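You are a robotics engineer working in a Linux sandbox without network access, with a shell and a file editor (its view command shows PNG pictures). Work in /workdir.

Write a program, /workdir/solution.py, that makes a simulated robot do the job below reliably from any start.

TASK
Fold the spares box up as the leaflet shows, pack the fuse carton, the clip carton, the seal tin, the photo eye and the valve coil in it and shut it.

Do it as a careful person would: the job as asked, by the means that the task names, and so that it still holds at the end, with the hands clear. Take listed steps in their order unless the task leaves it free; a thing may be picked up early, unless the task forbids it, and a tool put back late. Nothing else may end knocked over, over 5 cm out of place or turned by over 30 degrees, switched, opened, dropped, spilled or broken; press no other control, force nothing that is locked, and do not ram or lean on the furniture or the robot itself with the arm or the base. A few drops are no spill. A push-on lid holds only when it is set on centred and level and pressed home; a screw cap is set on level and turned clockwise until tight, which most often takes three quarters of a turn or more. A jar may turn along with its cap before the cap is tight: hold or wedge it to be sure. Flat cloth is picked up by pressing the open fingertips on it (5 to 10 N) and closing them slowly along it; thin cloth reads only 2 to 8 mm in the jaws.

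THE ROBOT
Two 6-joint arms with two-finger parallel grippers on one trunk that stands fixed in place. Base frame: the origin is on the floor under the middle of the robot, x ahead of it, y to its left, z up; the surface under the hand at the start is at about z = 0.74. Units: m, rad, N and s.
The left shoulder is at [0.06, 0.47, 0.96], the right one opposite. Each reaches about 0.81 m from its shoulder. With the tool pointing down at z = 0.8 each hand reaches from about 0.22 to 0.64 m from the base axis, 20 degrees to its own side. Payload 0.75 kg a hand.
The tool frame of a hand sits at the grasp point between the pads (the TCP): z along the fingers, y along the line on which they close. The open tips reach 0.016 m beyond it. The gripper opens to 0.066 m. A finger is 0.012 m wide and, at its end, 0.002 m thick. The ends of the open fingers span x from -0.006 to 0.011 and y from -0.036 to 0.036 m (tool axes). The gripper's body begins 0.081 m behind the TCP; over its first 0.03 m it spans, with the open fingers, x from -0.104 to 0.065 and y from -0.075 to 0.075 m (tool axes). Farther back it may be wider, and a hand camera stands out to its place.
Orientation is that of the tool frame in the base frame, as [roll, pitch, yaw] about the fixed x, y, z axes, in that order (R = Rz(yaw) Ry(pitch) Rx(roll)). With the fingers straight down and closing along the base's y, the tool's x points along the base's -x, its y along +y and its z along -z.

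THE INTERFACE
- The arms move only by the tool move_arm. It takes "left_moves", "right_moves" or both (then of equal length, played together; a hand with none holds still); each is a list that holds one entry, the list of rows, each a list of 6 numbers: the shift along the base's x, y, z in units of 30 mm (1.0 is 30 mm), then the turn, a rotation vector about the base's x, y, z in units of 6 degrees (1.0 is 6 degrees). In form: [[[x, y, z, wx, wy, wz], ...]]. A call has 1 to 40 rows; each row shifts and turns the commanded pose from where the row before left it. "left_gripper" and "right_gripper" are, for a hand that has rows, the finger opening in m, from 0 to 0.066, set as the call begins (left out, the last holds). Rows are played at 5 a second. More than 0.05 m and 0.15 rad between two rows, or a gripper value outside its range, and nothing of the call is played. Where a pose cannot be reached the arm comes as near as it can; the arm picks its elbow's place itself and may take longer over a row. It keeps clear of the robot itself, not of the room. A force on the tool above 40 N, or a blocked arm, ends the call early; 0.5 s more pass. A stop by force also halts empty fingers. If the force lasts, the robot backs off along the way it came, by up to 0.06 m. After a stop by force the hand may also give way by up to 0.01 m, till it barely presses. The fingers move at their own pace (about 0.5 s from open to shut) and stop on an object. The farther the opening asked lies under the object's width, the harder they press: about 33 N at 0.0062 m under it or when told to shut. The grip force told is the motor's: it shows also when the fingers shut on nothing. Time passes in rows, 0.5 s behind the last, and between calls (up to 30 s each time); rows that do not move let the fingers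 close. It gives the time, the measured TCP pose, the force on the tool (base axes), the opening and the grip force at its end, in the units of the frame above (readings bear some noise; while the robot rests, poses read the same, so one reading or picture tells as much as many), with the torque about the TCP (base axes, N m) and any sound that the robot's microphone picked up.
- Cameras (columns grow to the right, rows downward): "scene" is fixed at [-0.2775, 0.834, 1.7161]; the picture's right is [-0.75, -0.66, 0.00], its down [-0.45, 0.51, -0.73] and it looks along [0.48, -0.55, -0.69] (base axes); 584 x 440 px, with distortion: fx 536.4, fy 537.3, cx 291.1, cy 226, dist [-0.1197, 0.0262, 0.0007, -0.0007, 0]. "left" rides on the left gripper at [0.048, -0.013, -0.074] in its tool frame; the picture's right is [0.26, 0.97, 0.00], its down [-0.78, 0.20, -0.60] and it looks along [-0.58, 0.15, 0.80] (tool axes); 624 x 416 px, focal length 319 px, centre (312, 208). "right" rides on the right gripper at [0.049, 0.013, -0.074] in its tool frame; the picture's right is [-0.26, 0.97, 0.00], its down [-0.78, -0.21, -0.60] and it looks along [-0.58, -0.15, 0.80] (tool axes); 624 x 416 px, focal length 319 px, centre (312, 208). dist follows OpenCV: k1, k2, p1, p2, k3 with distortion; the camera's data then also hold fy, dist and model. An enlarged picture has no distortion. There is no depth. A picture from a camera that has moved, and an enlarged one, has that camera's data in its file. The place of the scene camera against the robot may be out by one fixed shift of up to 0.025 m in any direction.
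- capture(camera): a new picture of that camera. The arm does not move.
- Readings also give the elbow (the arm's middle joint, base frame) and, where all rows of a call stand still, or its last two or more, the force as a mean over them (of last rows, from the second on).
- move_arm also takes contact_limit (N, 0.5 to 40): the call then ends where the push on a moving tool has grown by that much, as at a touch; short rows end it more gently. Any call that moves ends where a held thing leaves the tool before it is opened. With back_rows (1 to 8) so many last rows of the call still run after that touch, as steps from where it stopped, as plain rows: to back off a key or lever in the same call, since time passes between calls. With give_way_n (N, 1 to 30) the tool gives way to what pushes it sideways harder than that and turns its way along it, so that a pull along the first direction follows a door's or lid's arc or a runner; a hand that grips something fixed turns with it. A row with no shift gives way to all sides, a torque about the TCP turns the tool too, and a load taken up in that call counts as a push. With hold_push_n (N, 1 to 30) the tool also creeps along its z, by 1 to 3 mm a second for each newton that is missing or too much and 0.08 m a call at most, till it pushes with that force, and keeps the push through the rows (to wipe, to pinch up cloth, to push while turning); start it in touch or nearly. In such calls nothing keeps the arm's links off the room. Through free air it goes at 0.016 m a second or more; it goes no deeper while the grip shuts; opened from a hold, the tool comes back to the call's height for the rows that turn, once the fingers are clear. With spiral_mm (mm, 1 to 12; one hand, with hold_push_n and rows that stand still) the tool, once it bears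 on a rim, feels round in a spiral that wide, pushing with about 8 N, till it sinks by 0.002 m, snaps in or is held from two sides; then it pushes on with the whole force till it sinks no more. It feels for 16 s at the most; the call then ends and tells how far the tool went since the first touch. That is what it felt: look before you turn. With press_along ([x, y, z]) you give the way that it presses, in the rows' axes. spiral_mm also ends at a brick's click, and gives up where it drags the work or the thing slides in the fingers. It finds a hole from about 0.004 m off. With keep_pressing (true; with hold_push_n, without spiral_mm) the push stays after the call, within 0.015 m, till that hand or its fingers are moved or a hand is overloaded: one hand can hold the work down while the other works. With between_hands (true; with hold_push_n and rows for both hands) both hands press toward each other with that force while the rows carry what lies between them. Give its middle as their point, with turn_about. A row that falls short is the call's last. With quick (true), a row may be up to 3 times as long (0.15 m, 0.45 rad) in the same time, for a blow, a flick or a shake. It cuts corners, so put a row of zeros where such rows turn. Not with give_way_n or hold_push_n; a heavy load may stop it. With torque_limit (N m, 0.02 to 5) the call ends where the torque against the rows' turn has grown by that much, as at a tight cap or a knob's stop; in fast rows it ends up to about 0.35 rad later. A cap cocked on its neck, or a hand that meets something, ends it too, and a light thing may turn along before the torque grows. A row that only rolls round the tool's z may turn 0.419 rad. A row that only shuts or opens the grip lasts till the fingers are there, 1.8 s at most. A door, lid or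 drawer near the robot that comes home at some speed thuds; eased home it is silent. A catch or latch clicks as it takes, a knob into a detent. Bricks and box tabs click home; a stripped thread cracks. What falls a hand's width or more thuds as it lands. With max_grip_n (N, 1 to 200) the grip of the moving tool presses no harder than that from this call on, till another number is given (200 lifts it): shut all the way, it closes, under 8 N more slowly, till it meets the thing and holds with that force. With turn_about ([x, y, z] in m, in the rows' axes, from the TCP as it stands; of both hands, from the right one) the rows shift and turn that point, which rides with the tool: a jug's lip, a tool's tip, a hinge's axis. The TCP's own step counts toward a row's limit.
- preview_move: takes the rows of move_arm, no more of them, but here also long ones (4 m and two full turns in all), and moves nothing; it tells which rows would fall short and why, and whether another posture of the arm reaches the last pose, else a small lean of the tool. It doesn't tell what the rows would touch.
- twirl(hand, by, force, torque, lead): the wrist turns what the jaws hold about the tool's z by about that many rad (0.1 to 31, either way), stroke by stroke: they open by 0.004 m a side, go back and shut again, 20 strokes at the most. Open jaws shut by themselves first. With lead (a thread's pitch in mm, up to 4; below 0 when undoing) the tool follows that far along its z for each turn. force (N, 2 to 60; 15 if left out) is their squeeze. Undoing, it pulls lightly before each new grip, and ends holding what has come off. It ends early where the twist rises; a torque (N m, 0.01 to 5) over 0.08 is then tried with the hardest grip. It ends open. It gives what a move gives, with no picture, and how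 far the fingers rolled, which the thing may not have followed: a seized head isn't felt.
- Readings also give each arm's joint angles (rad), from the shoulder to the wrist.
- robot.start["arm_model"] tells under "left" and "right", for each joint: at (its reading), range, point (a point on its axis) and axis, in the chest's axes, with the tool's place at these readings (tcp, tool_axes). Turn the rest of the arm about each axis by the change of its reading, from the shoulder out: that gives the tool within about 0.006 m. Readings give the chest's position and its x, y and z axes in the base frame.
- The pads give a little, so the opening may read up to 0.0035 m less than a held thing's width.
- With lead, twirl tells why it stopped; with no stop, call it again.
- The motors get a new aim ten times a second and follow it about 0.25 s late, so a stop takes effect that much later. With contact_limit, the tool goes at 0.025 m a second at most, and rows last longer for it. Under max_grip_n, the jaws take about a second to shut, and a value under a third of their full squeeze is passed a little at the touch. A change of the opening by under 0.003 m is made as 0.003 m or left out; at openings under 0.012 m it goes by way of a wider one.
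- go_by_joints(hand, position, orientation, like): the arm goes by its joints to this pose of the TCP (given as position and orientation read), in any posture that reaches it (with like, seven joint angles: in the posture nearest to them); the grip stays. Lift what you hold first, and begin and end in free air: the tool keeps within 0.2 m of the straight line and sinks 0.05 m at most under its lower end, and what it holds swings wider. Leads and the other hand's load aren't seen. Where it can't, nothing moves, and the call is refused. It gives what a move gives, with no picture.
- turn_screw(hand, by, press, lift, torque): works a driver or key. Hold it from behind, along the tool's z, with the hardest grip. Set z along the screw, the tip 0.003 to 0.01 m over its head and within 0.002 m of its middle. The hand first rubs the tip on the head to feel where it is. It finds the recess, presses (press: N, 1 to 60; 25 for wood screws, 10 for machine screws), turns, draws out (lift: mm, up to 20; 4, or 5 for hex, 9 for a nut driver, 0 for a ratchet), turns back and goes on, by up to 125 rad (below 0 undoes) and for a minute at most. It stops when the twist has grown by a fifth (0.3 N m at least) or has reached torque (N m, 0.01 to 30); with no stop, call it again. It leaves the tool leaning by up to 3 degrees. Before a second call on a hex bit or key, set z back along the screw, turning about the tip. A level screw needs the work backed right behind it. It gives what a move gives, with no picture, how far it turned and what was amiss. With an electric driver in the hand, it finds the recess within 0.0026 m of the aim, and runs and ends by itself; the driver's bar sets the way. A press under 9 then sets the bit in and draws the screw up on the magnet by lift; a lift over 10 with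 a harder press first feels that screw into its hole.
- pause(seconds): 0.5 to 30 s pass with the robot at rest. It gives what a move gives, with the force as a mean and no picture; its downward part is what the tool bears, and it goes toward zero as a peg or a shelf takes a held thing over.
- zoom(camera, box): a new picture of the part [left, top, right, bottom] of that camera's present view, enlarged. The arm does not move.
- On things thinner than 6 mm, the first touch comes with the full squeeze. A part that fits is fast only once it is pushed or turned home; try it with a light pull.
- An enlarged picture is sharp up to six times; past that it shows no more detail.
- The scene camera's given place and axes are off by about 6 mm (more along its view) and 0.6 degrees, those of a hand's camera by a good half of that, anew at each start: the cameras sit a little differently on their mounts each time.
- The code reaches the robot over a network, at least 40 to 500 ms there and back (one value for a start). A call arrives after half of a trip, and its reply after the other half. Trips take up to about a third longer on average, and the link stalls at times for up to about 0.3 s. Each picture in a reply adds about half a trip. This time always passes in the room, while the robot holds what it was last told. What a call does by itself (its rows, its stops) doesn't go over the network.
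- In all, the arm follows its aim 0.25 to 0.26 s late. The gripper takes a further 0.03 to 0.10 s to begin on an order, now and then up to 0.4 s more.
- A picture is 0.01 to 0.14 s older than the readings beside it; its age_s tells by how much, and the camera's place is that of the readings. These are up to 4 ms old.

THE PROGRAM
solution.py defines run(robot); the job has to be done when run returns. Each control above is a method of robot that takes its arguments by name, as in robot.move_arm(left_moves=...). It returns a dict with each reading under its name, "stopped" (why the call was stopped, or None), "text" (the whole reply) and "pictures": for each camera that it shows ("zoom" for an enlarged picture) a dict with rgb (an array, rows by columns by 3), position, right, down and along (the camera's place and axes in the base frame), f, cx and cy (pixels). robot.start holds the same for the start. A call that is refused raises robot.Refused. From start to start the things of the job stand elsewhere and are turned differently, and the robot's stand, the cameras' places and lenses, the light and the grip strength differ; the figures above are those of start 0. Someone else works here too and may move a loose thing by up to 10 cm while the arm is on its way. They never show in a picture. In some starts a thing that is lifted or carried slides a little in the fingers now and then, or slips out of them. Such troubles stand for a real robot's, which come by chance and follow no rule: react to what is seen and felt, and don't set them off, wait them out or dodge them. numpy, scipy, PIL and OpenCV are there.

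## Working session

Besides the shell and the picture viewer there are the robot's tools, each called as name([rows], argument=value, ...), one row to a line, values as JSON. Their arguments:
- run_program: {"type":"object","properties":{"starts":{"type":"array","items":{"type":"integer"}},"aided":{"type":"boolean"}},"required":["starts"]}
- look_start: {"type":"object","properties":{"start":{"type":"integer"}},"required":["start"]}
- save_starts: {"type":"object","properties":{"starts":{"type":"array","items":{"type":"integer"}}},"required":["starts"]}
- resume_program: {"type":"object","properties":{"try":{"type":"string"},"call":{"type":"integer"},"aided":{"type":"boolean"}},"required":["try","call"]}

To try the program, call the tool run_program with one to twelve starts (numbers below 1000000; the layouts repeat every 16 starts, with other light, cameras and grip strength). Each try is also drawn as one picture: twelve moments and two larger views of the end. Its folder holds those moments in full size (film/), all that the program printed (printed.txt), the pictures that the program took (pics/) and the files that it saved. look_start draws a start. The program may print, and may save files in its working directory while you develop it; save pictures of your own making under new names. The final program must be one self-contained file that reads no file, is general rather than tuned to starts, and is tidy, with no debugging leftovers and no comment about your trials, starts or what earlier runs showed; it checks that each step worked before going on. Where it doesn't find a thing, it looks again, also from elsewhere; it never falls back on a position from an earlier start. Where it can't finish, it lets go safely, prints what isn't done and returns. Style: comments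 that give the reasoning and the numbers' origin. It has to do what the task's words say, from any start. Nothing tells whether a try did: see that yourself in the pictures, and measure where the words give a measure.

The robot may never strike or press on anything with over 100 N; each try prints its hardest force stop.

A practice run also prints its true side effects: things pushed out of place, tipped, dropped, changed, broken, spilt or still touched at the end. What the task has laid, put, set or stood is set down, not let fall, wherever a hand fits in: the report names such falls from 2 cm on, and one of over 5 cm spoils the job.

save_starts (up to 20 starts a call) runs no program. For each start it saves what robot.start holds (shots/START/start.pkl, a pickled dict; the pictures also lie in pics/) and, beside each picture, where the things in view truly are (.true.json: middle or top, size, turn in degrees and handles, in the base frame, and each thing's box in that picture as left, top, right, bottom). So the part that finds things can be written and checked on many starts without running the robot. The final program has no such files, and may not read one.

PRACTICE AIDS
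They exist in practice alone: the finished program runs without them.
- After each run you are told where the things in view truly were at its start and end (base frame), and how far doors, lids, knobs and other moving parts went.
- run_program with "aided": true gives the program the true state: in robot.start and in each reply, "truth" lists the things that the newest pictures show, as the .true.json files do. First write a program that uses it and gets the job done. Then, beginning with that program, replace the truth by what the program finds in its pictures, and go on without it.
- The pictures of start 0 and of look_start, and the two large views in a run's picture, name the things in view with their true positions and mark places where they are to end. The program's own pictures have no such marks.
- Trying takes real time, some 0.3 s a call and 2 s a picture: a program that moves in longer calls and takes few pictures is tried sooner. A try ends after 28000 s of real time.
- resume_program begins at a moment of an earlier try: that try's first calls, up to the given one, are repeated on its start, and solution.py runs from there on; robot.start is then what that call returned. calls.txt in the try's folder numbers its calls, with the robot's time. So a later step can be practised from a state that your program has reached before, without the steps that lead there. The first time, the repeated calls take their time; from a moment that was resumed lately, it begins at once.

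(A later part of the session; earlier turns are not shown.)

```bash
cd /workdir && ls && ls runs | tail -12
```

```text
__pycache__
build.py
dev
kit.py
lib
pics
runs
shots
solution.py
src
start0
076_start36
076_start37
076_start38
076_start39
077_start42
077_start43
077_start44
077_start45
077_start46
077_start47
077_start48
077_start49
```

```bash
cd /workdir && cat runs/077_start44/printed.txt | tail -20; cut -c1-200 runs/077_start44/calls.txt | head -150
```

```text
Could not clear the work area: it is not done after 5 tries.
Not done: clear the work area; fold up the far side; fold up the near side; turn in the near back ear; turn in the far back ear; turn in the near front ear; turn in the far front ear; raise and lock the front wall; crease the near wing; crease the far wing; crease the flap; set the box square; pack the fuse carton; pack the clip carton; pack the seal tin; pack the photo eye; pack the valve coil; shut the lid; press it home
1 2.4 s move_arm
2 3.9 s pause
3 4.5 s capture
4 8.0 s move_arm
5 9.5 s pause
6 10.0 s capture
7 13.6 s move_arm
8 15.1 s pause
9 15.5 s capture
10 21.9 s move_arm
11 23.4 s pause
12 23.9 s capture
13 30.6 s move_arm
14 32.1 s pause
15 32.6 s capture
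16 38.5 s move_arm
17 40.0 s pause
18 40.6 s capture
19 43.3 s move_arm
20 44.8 s pause
21 45.3 s capture
22 52.5 s move_arm
23 54.1 s pause
24 54.6 s capture
25 59.7 s move_arm
26 61.2 s pause
27 61.6 s capture
28 65.6 s move_arm
29 67.1 s pause
30 67.5 s capture
31 73.2 s move_arm
32 82.5 s move_arm
33 83.7 s move_arm
34 85.4 s pause
35 85.9 s capture
36 91.5 s move_arm
37 93.1 s pause
38 93.6 s capture
39 98.4 s move_arm
40 99.9 s pause
41 100.4 s capture
42 105.0 s move_arm
43 106.5 s pause
44 107.1 s capture
45 110.8 s move_arm
46 112.3 s pause
47 113.0 s capture
48 119.9 s move_arm
49 121.3 s pause
50 121.8 s capture
51 128.2 s move_arm
52 129.8 s pause
53 130.4 s capture
54 134.4 s move_arm
55 135.9 s pause
56 136.4 s capture
57 142.1 s move_arm
58 150.4 s move_arm
59 151.9 s pause
60 152.4 s capture
61 162.4 s move_arm
62 164.4 s move_arm
63 166.2 s pause
64 166.8 s capture
65 168.9 s move_arm
66 170.4 s pause
67 171.0 s capture
68 173.4 s move_arm
69 175.0 s pause
70 175.5 s capture
71 177.9 s move_arm
72 179.5 s pause
73 179.9 s capture
74 187.1 s move_arm
75 188.6 s pause
76 189.2 s capture
77 191.2 s move_arm
78 192.4 s move_arm
79 193.7 s move_arm
80 194.9 s move_arm
81 197.4 s move_arm
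82 200.1 s move_arm
83 202.1 s move_arm
84 204.5 s move_arm
85 206.5 s move_arm
86 207.7 s move_arm
87 209.6 s move_arm
88 210.9 s move_arm
89 213.6 s move_arm
90 215.2 s move_arm
91 216.7 s pause
92 217.2 s capture
93 223.6 s move_arm
94 225.1 s pause
95 225.7 s capture
96 231.7 s move_arm
97 233.2 s pause
98 233.7 s capture
99 238.6 s move_arm
100 240.0 s pause
101 240.5 s capture
102 243.1 s move_arm
103 244.5 s pause
104 245.1 s capture
105 251.1 s move_arm
106 252.5 s pause
107 253.1 s capture
108 257.9 s move_arm
109 259.5 s pause
110 260.1 s capture
111 262.6 s move_arm
112 264.2 s pause
113 264.7 s capture
114 271.2 s move_arm
115 272.7 s pause
116 273.2 s capture
117 278.2 s move_arm
118 279.7 s pause
119 280.3 s capture
120 282.8 s move_arm
121 284.4 s pause
122 284.9 s capture
123 291.2 s move_arm
124 292.8 s pause
125 293.3 s capture
126 298.1 s move_arm
127 299.8 s pause
128 300.3 s capture
129 302.8 s move_arm
130 304.4 s pause
131 304.9 s capture
132 311.2 s move_arm
133 312.7 s pause
134 313.3 s capture
135 318.2 s move_arm
136 319.8 s pause
137 320.3 s capture
138 322.5 s move_arm
139 324.5 s move_arm
```

```bash
cd /workdir && wc -l src/*.py && cat src/h_pack.py
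```

```text
  130 src/a_geometry.py
   51 src/b_hand.py
  319 src/c_arm.py
  126 src/d_box.py
  361 src/e_sight.py
  340 src/f_bench.py
  374 src/g_fold.py
  247 src/h_pack.py
  152 src/i_lid.py
   30 src/j_run.py
 2130 total
# ----------------------------------------------------------------------------------- packing

GRIP_FORCE = 12.0  # holds several times a part's weight and spares the light cartons
GRIP_HEIGHT = 8.0  # fingertips just under a part's middle
INSIDE = vec(0, 5.5, CARD)  # middle of the floor that the doubled front wall and the flap leave free

Move = namedtuple('Move', 'arm grip goal')  # grip: the tool's pose in the part's frame


def part_points(lie):
    rim = corners(lie.size)[1::2]
    return apply(lie.pose, np.linspace(rim[:, None], rim[None], 7).reshape(-1, 3))


def note_parts(bench, view):
    """Note where the view shows parts, and return those."""
    seen = {part: lie for part in PARTS if (lie := measure_part(view, part))}
    bench.lies.update(seen)
    return seen


def look_about(bench, target, distance):
    arm = bench.arm_near(target)
    bench.withdraw(bench.other(arm))
    return bench.views(arm, target, unit(X + 0.6 * unit((target - arm.shoulder) * (1, 1, 0))), distance)


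def find_part(bench, part):
    """Look where it was last seen, then all over the table, then all over from other sides."""
    spots = [vec(x, way * y, 0) for x, y in ((360, 350), (520, 300), (270, 300), (320, 490), (560, 480), (620, 150), (380, 100))
             for way in (-1, 1)]
    last = bench.lies.pop(part, None)
    if last:
        spots = [last.pose[:3, 3], *sorted(spots, key=lambda spot: length(spot - last.pose[:3, 3]))]
    for sides in (1, 3):
        for spot in spots:
            for view in islice(look_about(bench, spot, 330), sides):
                if part in note_parts(bench, view):
                    return
    raise Trouble(f'the {part.name} is not to be found')


def obstacles_to(bench, part):
    card = bench.box.cloud()
    return np.vstack([card[card[:, 2] > 5]] + [part_points(lie) for p, lie in bench.lies.items() if p != part])


def grips(lie):
    """Grips across the part's breadth: upright ones first, and those that stay off the far things."""
    ranked = []
    for lean, roll, yaw in product(range(-36, 37, 12), (0, 8, -8), range(0, 360, 30 if is_round(lie.size) else 180)):
        R = rotation(np.radians(yaw) * UP) @ rotation(np.radians(roll) * X) @ rotation(np.radians(lean) * Y)
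        R = R @ tool_axes(-UP, X)
        grip = pose(R, (GRIP_HEIGHT + abs(roll) / 6) * UP - R @ TIP)
        beyond = max(0, apply(lie.pose @ grip, BODY_POINTS)[:, 0].max() - 600)  # the leaflet stands there
        ranked.append((abs(lean) + 3 * abs(roll) + beyond / 3, grip))
    return [grip for _, grip in sorted(ranked, key=lambda entry: entry[0])]


def over(T):
    """Just above a grip, and enough to the camera's side to have all of the part in the picture."""
    return T @ pose(p=(16, 0, -72))


def plan_move(bench, part, goals):
    """An arm and a grip that serve where the part lies and at one of the goals; or None."""
    lie, obstacles = bench.lies[part], obstacles_to(bench, part)

    def works(arm, T):
        return (arm.span(T) < REACH - 15  # an arm near full stretch steers too coarsely
                and all(arm.ease(there) > 0 for there in (T, over(T), lifted(T, 75)))
                and clearance(T, lie.size[1] + 7, obstacles) > 0)

    for grip, arm in product(grips(lie), sorted(bench.arms, key=lambda arm: -arm.side * lie.pose[1, 3])):
        if works(arm, lie.pose @ grip):
            goal = next((goal for goal in goals if works(arm, goal @ grip)), None)
            if goal is not None:
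                return Move(arm, grip, goal)
    return None


def holds(arm, lie):
    return abs(arm.width - (lie.size[1] - 1.5)) < 4  # the pads give, so it reads up to 3.5 mm less


def pick_up(bench, part, move):
    """Grip the part, unless a last look from just above shows that it has been moved."""
    arm, lie = move.arm, bench.lies[part]
    T, obstacles = lie.pose @ move.grip, obstacles_to(bench, part)
    openings = [w for w in (OPEN, lie.size[1] + 16) if clearance(T, w, obstacles) > 4]
    width = min(OPEN, max(openings, default=lie.size[1] + 8))
    bench.make_room(bench.other(arm), [over(T), lifted(move.goal @ move.grip, 70)])
    bench.travel(arm, over(T), OPEN)
    seen = measure_part(bench.view(arm), part)
    if not seen or seen.size != lie.size:
        find_part(bench, part)
        return False
    # A round part has no yaw, and the others look the same after half a turn.
    turn = 0 if is_round(lie.size) else wrapped(2 * difference(lie.pose, seen.pose)[5]) / 2
    bench.lies[part] = Lie(pose(rotation(turn * UP) @ lie.pose[:3, :3], seen.pose[:3, 3]), lie.size)
    if length(difference(lie.pose, seen.pose)[:3]) > 12 or abs(turn) > 0.25:
        return False
    T = bench.lies[part].pose @ move.grip
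    bench.go(arm, backed(T, 32), width=width, within=1.5)
    bench.go(arm, T, 6, within=1.5)
    bench.squeeze(arm, 0, GRIP_FORCE)
    if not holds(arm, lie):
        raise Trouble(f'the {part.name} was not between the fingers')
    return True


def set_down(bench, arm, T, height):
    """Carry what the hand holds at that height, and lower it until the hand is at T."""
    above, = arm.follow([lifted(T, height)])
    bench.go(arm, lifted(arm.aimed(), height + T[2, 3] - arm.aimed()[2, 3]), 12)
    bench.play({arm: arm.glide(arm.aim, above) + [above]}, take_up=False)
    bench.settle(arm, 4)
    bench.go(arm, lifted(T, 10), 10, within=1.5)
    bench.go(arm, T, 4)


def move_part(bench, part, move, height):
    """Pick the part up, set it down at the goal and see how it lies. Tells whether it was moved."""
    if not pick_up(bench, part, move):
        return False
    arm, size, T = move.arm, bench.lies[part].size, move.goal @ move.grip
    origin, arm.cargo = arm.aimed(), arm.width
    try:
        set_down(bench, arm, T, height)
    except Trouble:
        if holds(arm, bench.lies[part]):  # something is in the way, so it goes back
            set_down(bench, arm, origin, height)
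        raise
    finally:
        arm.cargo = 0
        bench.lies[part] = Lie(on_table(*arm.tool()[:2, 3], 0), size)  # where to look for it first
    bench.squeeze(arm, size[1] + 7, 200)
    bench.go(arm, backed(T, 65), 10)
    bench.go(arm, over(T), width=OPEN)
    if part not in note_parts(bench, bench.view(arm)):
        find_part(bench, part)
    return True


def work_area(bench):
    """Points over which the blank will pass as it is turned square and moved about."""
    start, goal = bench.box.place, bench.squared_place(MIDDLE_X, -35)
    places = [*np.linspace(start, goal, 6), *(bench.squared_place(x, y) for x in (360, 425) for y in (-85, 40))]
    return np.vstack([bench.box.changed(place=place).cloud()[::3] for place in places]) * (1, 1, 0)


def is_aside(area, point):
    return length(area - point).min() > 52  # half a part's diagonal, and room for the blank to stray


def shows_table(view, point):
    points = point + np.vstack([np.c_[radius * AROUND, np.zeros(len(AROUND))] for radius in (15, 30, 45)])
    return view.sample(view.project(apply(inverse(view.camera), points)))[3].mean() > 0.95


def draw_in(bench, part):
    """A tilted fingertip reaches farther than a grip. It slides the part toward the arm's best range."""
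    lie = bench.lies[part]
    top = lie.pose[:3, 3] + lie.size[2] * UP
    arm = bench.arm_near(top)
    shift = 90 * unit(vec(400, arm.side * 400, top[2]) - top)
    T = roomiest_press(arm, [top - 4 * unit(shift)], shift, obstacles_to(bench, part))  # off middle, lest it tip
    if T is None:
        raise Trouble(f'the {part.name} is out of reach')
    bench.make_room(bench.other(arm), [T])
    bench.press(arm, T, 9)
    bench.slide(arm, shift, 9)
    bench.relax(arm)
    bench.lies[part] = Lie(shifted(lie.pose, shift), lie.size)
    find_part(bench, part)


def put_aside(bench, part, area):
    """Move the part to a bare spot beside the work area, where its arm reaches it well."""
    if not plan_move(bench, part, [bench.lies[part].pose]):
        return draw_in(bench, part)
    way = np.sign(bench.lies[part].pose[1, 3])
    spots = [vec(x, way * y, 0) for y in (370, 430, 465) for x in (400, 315, 485, 360, 440, 280)]
    for view in look_about(bench, vec(400, way * 430, 0), 360):
        note_parts(bench, view)
        others = [lie.pose[:3, 3] for p, lie in bench.lies.items() if p != part]
        bare = [spot for spot in spots if is_aside(area, spot) and shows_table(view, spot)
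                and all(length(spot - other) > 80 for other in others)]
        move = plan_move(bench, part, [on_table(*spot[:2], yaw) for spot in bare for yaw in np.arange(12) * np.pi / 6])
        if move:
            return move_part(bench, part, move, 40)
    raise Trouble(f'there is no room for the {part.name}')


def clear_work_area(bench):
    area = work_area(bench)
    for part in PARTS:
        if part not in bench.lies:
            find_part(bench, part)
    for part in sorted(PARTS, key=lambda part: -abs(bench.lies[part].pose[1, 3])):
        bench.until(lambda: part in bench.lies and is_aside(area, bench.lies[part].pose[:3, 3]),
                    lambda _: put_aside(bench, part, area), 5, lambda: find_part(bench, part))


def slot_poses(box, part):
    """Lengthwise along y, either way round, with 9 mm to spare at each end."""
    x, row = part.slot
    middle = box.point(INSIDE + (x, 33.5 * row * box.hand, 0))
    return [pose(rotation((box.place[2] + turn) * UP), middle) for turn in (np.pi / 2, -np.pi / 2)]


def is_inside(bench, part):
    """In the box, and clear of where the wings and the flap come down."""
    points = apply(inverse(bench.box.frame()), part_points(bench.lies[part]))
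    return (abs(points - INSIDE) < (82, 73.5, 42)).all()


def place_box(bench):
    """Square in the middle, where it stays for packing and shutting."""
    bench.set_up('packing', FRONT, -40, MIDDLE_X, 0, [(0, 0), (0, 30)], lambda box: [], turned=4)
    bench.withdraw(*bench.arms)
    bench.see(FRONT, -40)  # the finger takes it along a little as it leaves


def pack(bench, part):
    """A part that falls into the box is set down anew, if the fingers fit beside it."""
    packed = False

    def step(_):
        nonlocal packed
        move = plan_move(bench, part, slot_poses(bench.box, part))
        if move:
            moved = move_part(bench, part, move, 70)  # over the walls, which are 56 mm high
            bench.see(BACK if move.arm is bench.arm_at(BACK) else FRONT, 0)
            off = difference(bench.lies[part].pose, slot_poses(bench.box, part)[0])
            packed = moved and is_inside(bench, part) and length(off[:2]) < 12
        elif is_inside(bench, part):
            packed = True
        else:
            put_aside(bench, part, work_area(bench))

    def look_again():
        bench.see(FRONT, -40)
        find_part(bench, part)

    find_part(bench, part)
    bench.until(lambda: packed, step, 6, look_again)
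```

```bash
cd /workdir && cat src/e_sight.py
```

```text
# ------------------------------------------------------------------------------------- sight
# Only the hand cameras are used: they share the errors of the arms that carry them.

GOOD_SHARE = 0.65  # of an outline that has to match; the rest may lie in shade or before other things
Sighting = namedtuple('Sighting', 'arm q camera covariance share')


class View:
    """A hand camera's picture, with the table's colour taken as neutral."""

    def __init__(self, picture, arm, tint=None):
        self.arm, self.q, self.camera = arm, arm.q, arm.camera()
        self.f, self.centre = picture['f'], vec(picture['cx'], picture['cy']) - 0.5
        rgb = cv2.GaussianBlur(picture['rgb'].astype(np.float32), (0, 0), 0.7) + 4
        self.size = vec(rgb.shape[1], rgb.shape[0])
        self.tint = table_tint(rgb) if tint is None else tint
        rgb = rgb / self.tint
        self.rgb = rgb / np.percentile(rgb.mean(axis=2), 70)  # the camera sets its own exposure
        self.light = np.log(self.rgb.mean(axis=2))
        self.warmth = np.log(rgb[..., 0] / rgb[..., 2])  # 0 on the table and 0.5 on card, even in shade

    def project(self, points):
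        """Pixels of points given in the camera's frame."""
        return self.centre + self.f * points[..., :2] / np.maximum(points[..., 2:], 1)

    def rays(self, pixels):
        return np.concatenate([(pixels - self.centre) / self.f, np.ones_like(pixels[..., :1])], axis=-1)

    def ground(self, pixels, height=0):
        """Where the pixels' rays meet a level at that height."""
        rays = self.rays(pixels) @ self.camera[:3, :3].T
        return self.camera[:3, 3] + rays * (height - self.camera[2, 3]) / np.minimum(rays[..., 2:], -0.01)

    def sample(self, pixels):
        """Warmth and light at the pixels, and whether they show card or table.

        What is dark is the robot and tells nothing, nor does what lies off the picture.
        """
        at = np.moveaxis(pixels, -1, 0)[::-1]
        warmth = map_coordinates(self.warmth, at, order=1)
        light = map_coordinates(self.light, at, order=1, cval=-9)
        # Light thrown back by the card warms the black fingers a little, and shaded card far more.
        card = (warmth > 0.22 - 0.17 * np.minimum(light, 0)) & (warmth < 1.0) & (light > -1.7)
        return warmth, light, card, (warmth < 0.17) & (light > -0.7)


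def table_tint(rgb):
    """The colour of the table: the largest bright thing in view that has next to no colour."""
    pixels = rgb[::4, ::4].reshape(-1, 3)
    pixels = pixels[pixels.mean(axis=1) > np.median(pixels.mean(axis=1))]
    warmth = np.log(pixels[:, 0] / pixels[:, 2])
    tint = np.median(pixels[warmth < np.percentile(warmth, 15) + 0.08], axis=0)
    return tint / tint.mean()


def rim_points():
    """Panel number, place and outward normal of points 7 mm apart on all rims."""
    rows = []
    for k, panel in enumerate(PANELS.values()):
        for a, b, normal in rims(panel.outline):
            n = int(length(b - a) / 7)
            rows += [(k, *(a + (b - a) * (i + 0.5) / n), CARD / 2, *normal, 0) for i in range(n)]
    rows = np.array(rows)
    return rows[:, 0].astype(int), rows[:, 1:4], rows[:, 4:]


RIM_PANEL, RIM_POINT, RIM_NORMAL = rim_points()
# Each panel as the planes that bound it: normal and distance.
FACES = [np.array([(0, 0, 1, CARD), (0, 0, -1, 0)] + [(*n, 0, n @ a) for a, _, n in rims(panel.outline)])
         for panel in PANELS.values()]


def seen_frames(box, camera):
    return inverse(camera) @ np.array(list(box.frames().values()))


def card_depth(frames, rays):
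    """How far ahead of the camera each ray first meets card; infinite where it does not."""
    depth = np.full(len(rays), np.inf)
    for T, faces in zip(frames, FACES):
        normals = T[:3, :3] @ faces[:, :3].T
        slopes = rays @ normals
        crossings = (faces[:, 3] + T[:3, 3] @ normals) / np.where(slopes == 0, 1e-9, slopes)
        enter = np.where(slopes < 0, crossings, 0).max(axis=1)
        leave = np.where(slopes >= 0, crossings, np.inf).min(axis=1)
        depth = np.where(enter < leave, np.minimum(depth, enter), depth)
    return depth


class Edges:
    """The rims that a view should show: against the table (outline) or against farther card."""

    def __init__(self, view, frames):
        R, origin = frames[RIM_PANEL, :3, :3], frames[RIM_PANEL, :3, 3]
        middle = np.einsum('nij,nj->ni', R, RIM_POINT) + origin
        outward = np.einsum('nij,nj->ni', R, RIM_NORMAL)
        # Of a rim's two corners, the one counts where a face in view meets a hidden one.
        corner = -CARD / 2 * np.sign((middle * R[:, :, 2]).sum(axis=1) * (middle * outward).sum(axis=1))
        points = middle + corner[:, None] * R[:, :, 2]
        pixels = view.project(points)
        normals = unit((view.project(points + np.cross(outward, R[:, :, 2])) - pixels)[:, ::-1] * (1, -1) + 1e-9)
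        normals *= np.sign((normals * (pixels - view.project(middle - outward))).sum(axis=1))[:, None]
        keep = np.flatnonzero((points[:, 2] > 40) & (abs(pixels - view.centre) < view.size / 2 - 4).all(axis=1))
        inside, outside = (card_depth(frames, view.rays(pixels[keep] + step * normals[keep])) - points[keep, 2]
                           for step in (-0.5, 3))
        shown = (inside > -5) & (outside > 10)
        keep = keep[shown]
        self.view, self.panels, self.outline = view, RIM_PANEL[keep], np.isinf(outside[shown])
        self.points = RIM_POINT[keep] + corner[keep, None] * UP
        self.pixels, self.normals = pixels[keep], normals[keep]

    def moved(self, frames):
        """How many pixels outward the edges would lie with the panels at these frames."""
        T = frames[self.panels]
        points = np.einsum('nij,nj->ni', T[:, :3, :3], self.points) + T[:, :3, 3]
        return ((self.view.project(points) - self.pixels) * self.normals).sum(axis=1)

    def match(self, reach):
        """Offset and strength (0 to 1) of the picture's best edge within reach of each point.

        The third result tells which points are not hidden by the robot.
        """
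        steps = np.arange(-reach - 4, reach + 5)
        warmth, light, card, table = self.view.sample(
            self.pixels[:, None] + steps[:, None] * self.normals[:, None])
        outline = (warmth[:, 2:-4] - warmth[:, 4:-2]) / 0.15 * (card[:, :-6] & table[:, 6:])
        shading = abs(light[:, 2:-4] - light[:, 4:-2]) / 0.12 * (card[:, :-6] & card[:, 6:])
        edge = np.where(self.outline[:, None], outline, shading)
        k = 1 + np.argmax(edge[:, 1:-1] * (1 - 0.5 * (steps[4:-4] / reach) ** 2), axis=1)
        before, peak, after = (edge[np.arange(len(k)), k + i] for i in (-1, 0, 1))
        between = np.clip((after - before) / np.maximum(4 * peak - 2 * before - 2 * after, 1e-6), -1, 1)
        known = (card | table)[:, [reach, reach + 8]].all(axis=1)
        return steps[k + 3] + between, np.clip(peak, 0, 1) ** 2, known

    def agreement(self):
        """For each point in plain view, how well the picture bears it out (0 to 1)."""
        offsets, strength, known = self.match(3)
        return (strength / (1 + (offsets / 2.5) ** 4))[known], self.outline[known]


def fit_edges(view, model, x, expected, spread, reaches):
    """The parameters for which the model's edges lie on the picture's, and their covariance.

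    model(x) gives the panels' frames as the camera sees them. Edges are sought ever nearer.
    """
    for reach in reaches:
        edges = Edges(view, model(x))
        offsets, strength, _ = edges.match(reach)
        J = jacobian(lambda x: edges.moved(model(x)), x, spread / 1000)
        step, noise = np.zeros(len(x)), reach / 5
        for _ in range(6):
            # Neighbouring points err together, so eight of them count as one.
            weights = strength / (noise ** 2 + (offsets - J @ step) ** 2) / 8
            certainty = J.T @ (J * weights[:, None]) + np.diag(spread ** -2.0)
            step = np.linalg.solve(certainty, J.T @ (weights * offsets) - (x - expected) / spread ** 2)
        x = x + step
    return x, np.linalg.inv(certainty)


def outline_share(view, frames):
    """How much of the outline in view lies where it should; nothing if too little is in view."""
    agreement, outline = Edges(view, frames).agreement()
    return agreement[outline].mean() if outline.sum() >= 25 else 0


def sight_blank(view, box):
    """Where the camera truly is against the flat blank."""
    def model(x):
        return seen_frames(box, view.camera @ nudge(x))

    x, covariance = fit_edges(view, model, np.zeros(6), 0, np.repeat((15, 0.06), 3), (40, 40, 24, 12, 6, 3, 2))
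    camera = inverse(on_table(*box.place)) @ view.camera @ nudge(x)
    return Sighting(view.arm, view.q, camera, covariance, outline_share(view, model(x)))


def measure_box(view, box, unsure=()):
    """The box as the view shows it, starting from the expected one; or None.

    Creases that were folded before may have crept by 2 degrees. The unsure ones, just worked
    on, may stand anywhere. The calibrated camera is good to 0.5 mm and 0.1 degrees.
    """
    names = [name for name in HINGES if name in unsure or box.angles[name]]
    expected = np.r_[np.zeros(6), box.place, [box.angles[name] for name in names]]
    spread = np.r_[np.repeat((0.5, 0.002), 3), 20, 20, 0.1, [15 if name in unsure else 2 for name in names]]

    def shape(x):
        return box.changed(dict(zip(names, x[9:])), x[6:9])

    def model(x):
        return seen_frames(shape(x), view.camera @ nudge(x[:6]))

    pixels = np.mgrid[:view.size[0]:6, :view.size[1]:6].reshape(2, -1).T
    _, _, card, table = view.sample(pixels)

    def score(x, k, angle):
        """Print on the card makes edges too, so it also counts what the shape would cover."""
        frames = model(np.r_[x[:k], angle, x[k + 1:]])
        covered = np.isfinite(card_depth(frames, view.rays(pixels)))
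        return ((Edges(view, frames).agreement()[0] - 0.4).sum() - abs(angle - expected[k]) / 20
                + card[covered].sum() - 2 * table[covered].sum())

    x, _ = fit_edges(view, model, expected, expected, spread, (30, 16, 8, 4))
    for k, name in enumerate(names, 9):  # a panel comes before those that hang on it
        if name in unsure:
            least = -60 if name in EARS else 0
            most = 93 if name in STOPPED else max(100, expected[k] + 40)
            x[k] = max([min(x[k], most), *np.arange(least, most, 3)], key=lambda angle: score(x, k, angle))
    x, _ = fit_edges(view, model, x, expected, spread, (5, 3, 3))
    return shape(x) if outline_share(view, model(x)) > GOOD_SHARE else None


def search_box(view, box, yaws):
    """Where a box of this shape may lie, best guess first, one for each yaw.

    The picture is laid onto the table in 4 mm cells and compared with the box's outline.
    """
    cell, corner = 4, vec(-200, -800)
    grid = corner + cell * np.indices((300, 400)).transpose(1, 2, 0)
    _, _, card, table = view.sample(view.project(apply(inverse(view.camera), np.dstack([grid, 0 * grid[..., 0]]))))
    evidence = card.astype(np.float32) - table
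    lens, guesses = view.camera[:3, 3], []
    for yaw in yaws:
        shape = np.zeros((181, 181), np.uint8)
        for name, T in box.changed(place=(*box.place[:2], yaw)).frames().items():
            points = apply(T, POINTS[name])
            points = lens + (points - lens) * lens[2] / np.maximum(lens[2] - points[:, 2:], 50)
            cells = np.rint((points[:, :2] - box.place[:2]) / cell).astype(np.int32) + 90
            cv2.fillConvexPoly(shape, cv2.convexHull(cells[:, ::-1].copy()), 1)
        pattern = 2 * shape.astype(np.float32) - cv2.dilate(shape, np.ones((13, 13)))  # card, ringed by table
        scores = cv2.matchTemplate(evidence, pattern, cv2.TM_CCORR)
        best = vec(*np.unravel_index(scores.argmax(), scores.shape))
        guesses.append((scores.max(), (*(corner + cell * (best + 90)), yaw)))
    return [place for _, place in sorted(guesses, reverse=True)]


# What an arm's calibration may be out by: joint offsets (the wrist's are the large ones),
# then shift and turn of its stand, then shift and turn of its camera.
ERROR_SPREAD = np.r_[0.012, 0.012, 0.012, 0.05, 0.05, 0.012, np.repeat((7, 0.008, 3, 0.007), 3)]


def calibration_views(arm, box, number):
    """Joint readings for views of the blank that tell most about the arm's errors."""
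    random, candidates = np.random.default_rng(0), []
    for _ in range(5000):
        target = box.point((random.uniform(-90, 90), random.uniform(-140, 260), 0))
        heading = angle_about(UP, X, target - arm.shoulder) + random.uniform(-1.5, 1.5)
        R = rotation(heading * UP) @ rotation(random.uniform(2.4, np.pi) * Y) @ rotation(random.uniform(-3, 3) * UP)
        lens = pose(R) @ arm.eye
        T = pose(R, target - random.uniform(220, 340) * lens[:3, 2] - lens[:3, 3])
        steep, free = lens[2, 2] < -0.65, T[2, 3] > 100 and 270 < T[0, 3] < box.place[0] + 50
        if steep and free and arm.ease(T) > 5:
            candidates.append(arm.solve(T))
        if len(candidates) == 70:
            break
    errors = arm.errors

    def slopes(q):
        def change(errors):
            arm.calibrate(errors)
            return twist(inverse(camera) @ arm.camera(q)) / np.repeat((1.5, 0.004), 3)

        arm.calibrate(errors)
        camera = arm.camera(q)
        return jacobian(change, errors, ERROR_SPREAD / 1000)

    gains = [J.T @ J for J in map(slopes, candidates)]
    arm.calibrate(errors)
    certainty, chosen = np.diag(ERROR_SPREAD ** -2), []
    for _ in range(min(number, len(candidates))):
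        k = np.argmax([np.linalg.slogdet(certainty + gain)[1] for gain in gains])
        certainty = certainty + gains.pop(k)
        chosen.append(candidates.pop(k))
    return sorted(chosen, key=lambda q: q[5])


def adjust(arms, sightings, place):
    """Calibrate the arms so that all sightings of the blank agree.

    Returns where the blank lies, and by how many standard deviations each sighting is off.
    """
    floor = np.diag(np.repeat((0.5, 0.0015), 3) ** 2)  # what no calibration explains: flex, reading steps
    scales = [np.linalg.cholesky(np.linalg.inv(s.covariance + floor)).T for s in sightings]
    spread = np.r_[ERROR_SPREAD, ERROR_SPREAD, 100, 100, 0.3]

    def misfit(x):
        for arm, errors in zip(arms, (x[:18], x[18:36])):
            arm.calibrate(errors)
        blank = on_table(*x[36:])
        return np.concatenate([(x - np.r_[np.zeros(36), place]) / spread] + [
            scale @ twist(inverse(blank @ s.camera) @ s.arm.camera(s.q)) for s, scale in zip(sightings, scales)])

    x = least_squares(misfit, np.r_[arms[0].errors, arms[1].errors, place],
                      loss='soft_l1', f_scale=2, x_scale=spread, ftol=1e-4).x
    return x[36:], length(misfit(x)[39:].reshape(-1, 6))


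# The parts in the task's order. Size: of the coloured body, without plug or pins. Hue: in
# degrees, None for black. Slot: x and row in the box. Three narrow parts share the right row
# and two broad ones the left, which leaves room for a finger on both sides of each.
Part = namedtuple('Part', 'name size hue slot')
RED, ORANGE, GREEN, BLUE = 0, 23, 135, 220
PARTS = [Part('fuse carton', (56, 36, 20), RED, (0, -1)),
         Part('clip carton', (60, 40, 20), BLUE, (32, 1)),
         Part('seal tin', (47, 47, 18), GREEN, (-32, 1)),
         Part('photo eye', (44, 30, 20), ORANGE, (48, -1)),
         Part('valve coil', (36, 30, 21), None, (-48, -1))]
Lie = namedtuple('Lie', 'pose size')  # the pose's origin is under the part's middle, x along it
AROUND = np.array([(cosd(a), sind(a)) for a in range(0, 360, 15)])


def is_round(size):
    return size[0] == size[1]


def corners(size):
    outline = AROUND if is_round(size) else product((-1, 1), repeat=2)
    return np.array([(x / 2, y / 2, z) for x, y in outline for z in (0, 1)]) * size


def colour_mask(view, hue):
    hues, saturation, value = cv2.split(cv2.cvtColor(view.rgb.astype(np.float32), cv2.COLOR_RGB2HSV))

    def near(hue, spread):
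        return (abs((hues - hue + 180) % 360 - 180) < spread) & (saturation > 0.23) & (value > 0.1)

    if hue is None:
        return (value < 0.55) & (saturation * value < 0.12)
    if hue != ORANGE:
        return near(hue, 11 if hue == RED else 30)
    # The nearer a pixel comes to the card's hue of 31, the stronger its colour has to be.
    # Where red blurs into card it makes orange, too.
    return (near(hue, 11) & (saturation * value * (31 - hues) > 2.4)
            & (cv2.dilate(near(RED, 11).astype(np.uint8), np.ones((5, 5))) == 0))


def measure_part(view, part):
    """How the part lies, from the blob of its colour whose hull fits its shape; or None."""
    mask = cv2.morphologyEx(colour_mask(view, part.hue).astype(np.uint8), cv2.MORPH_CLOSE, np.ones((3, 3)))
    to_camera, (long, broad, high) = inverse(view.camera), part.size
    best, lie = 1.8, None  # a blurred edge is off by up to 1 mm; a partly hidden part by more
    for contour in cv2.findContours(mask, cv2.RETR_EXTERNAL, cv2.CHAIN_APPROX_SIMPLE)[0]:
        hull = cv2.convexHull(contour)[:, 0].astype(float)
        middle = view.ground((hull.min(axis=0) + hull.max(axis=0)) / 2, high / 2)
        pixel = apply(to_camera, middle)[2] / view.f
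        extent = np.ptp(hull, axis=0).max() * pixel
        within_reach = 170 < middle[0] < 760 and abs(middle[1]) < 660
        if not (within_reach and 0.8 * broad < extent < 2.2 * long and 0 < hull.min() and (hull < view.size - 1).all()):
            continue
        support = (hull @ AROUND.T).max(axis=0) + 0.5  # the hull joins the pixels' middles
        # A part that has fallen may lie on its side; that has to fit clearly better.
        for size, handicap in ((part.size, 0), ((long, high, broad), 0.5)):
            def misfit(x, points=corners(size)):
                pixels = view.project(apply(to_camera @ on_table(*x), points))
                return ((pixels @ AROUND.T).max(axis=0) - support) * pixel

            for yaw in (0, 0.8, 1.6, 2.4):
                x = least_squares(misfit, (*middle[:2], yaw), x_scale=(1, 1, 0.05), ftol=1e-3, max_nfev=15).x
                error = np.sqrt(np.mean(misfit(x) ** 2)) + handicap
                if error < best:
                    best, lie = error, Lie(on_table(*x), size)
    return lie
```

```bash
cd /workdir && ls runs/077_start44 runs/077_start44/pics | head -150 | tr '\n' ' '
```

```text
runs/077_start44: calls.txt film film.png pics printed.txt solution.py  runs/077_start44/pics: 000_left.json 000_left.png 000_right.json 000_right.png 000_scene.json 000_scene.png 003_right.json 003_right.png 007_left.json 007_left.png 011_left.json 011_left.png 015_left.json 015_left.png 019_left.json 019_left.png 023_left.json 023_left.png 027_left.json 027_left.png 031_left.json 031_left.png 035_left.json 035_left.png 039_left.json 039_left.png 046_right.json 046_right.png 050_right.json 050_right.png 054_right.json 054_right.png 058_right.json 058_right.png 062_right.json 062_right.png 066_right.json 066_right.png 070_right.json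 070_right.png 074_right.json 074_right.png 079_left.json 079_left.png 084_right.json 084_right.png 087_right.json 087_right.png 091_left.json 091_left.png 094_left.json 094_left.png 098_left.json 098_left.png 116_left.json 116_left.png 120_left.json 120_left.png 123_left.json 123_left.png 127_left.json 127_left.png 130_left.json 130_left.png 134_left.json 134_left.png 137_left.json 137_left.png 140_left.json 140_left.png 144_left.json 144_left.png 147_left.json 147_left.png 150_left.json 150_left.png 154_left.json 154_left.png 157_left.json 157_left.png 160_left.json 160_left.png 164_left.json 164_left.png 167_left.json 167_left.png 
```

```bash
cd /workdir && python - <<'E'
from PIL import Image
names=['116_left','120_left','123_left','127_left','130_left','134_left']
ims=[Image.open(f'runs/077_start44/pics/{n}.png') for n in names]
W,H=ims[0].size
o=Image.new('RGB',(W*2,H*3))
for i,im in enumerate(ims): o.paste(im,((i%2)*W,(i//2)*H))
o.save('/tmp/a.png')
E
```

```text
(no output)
```

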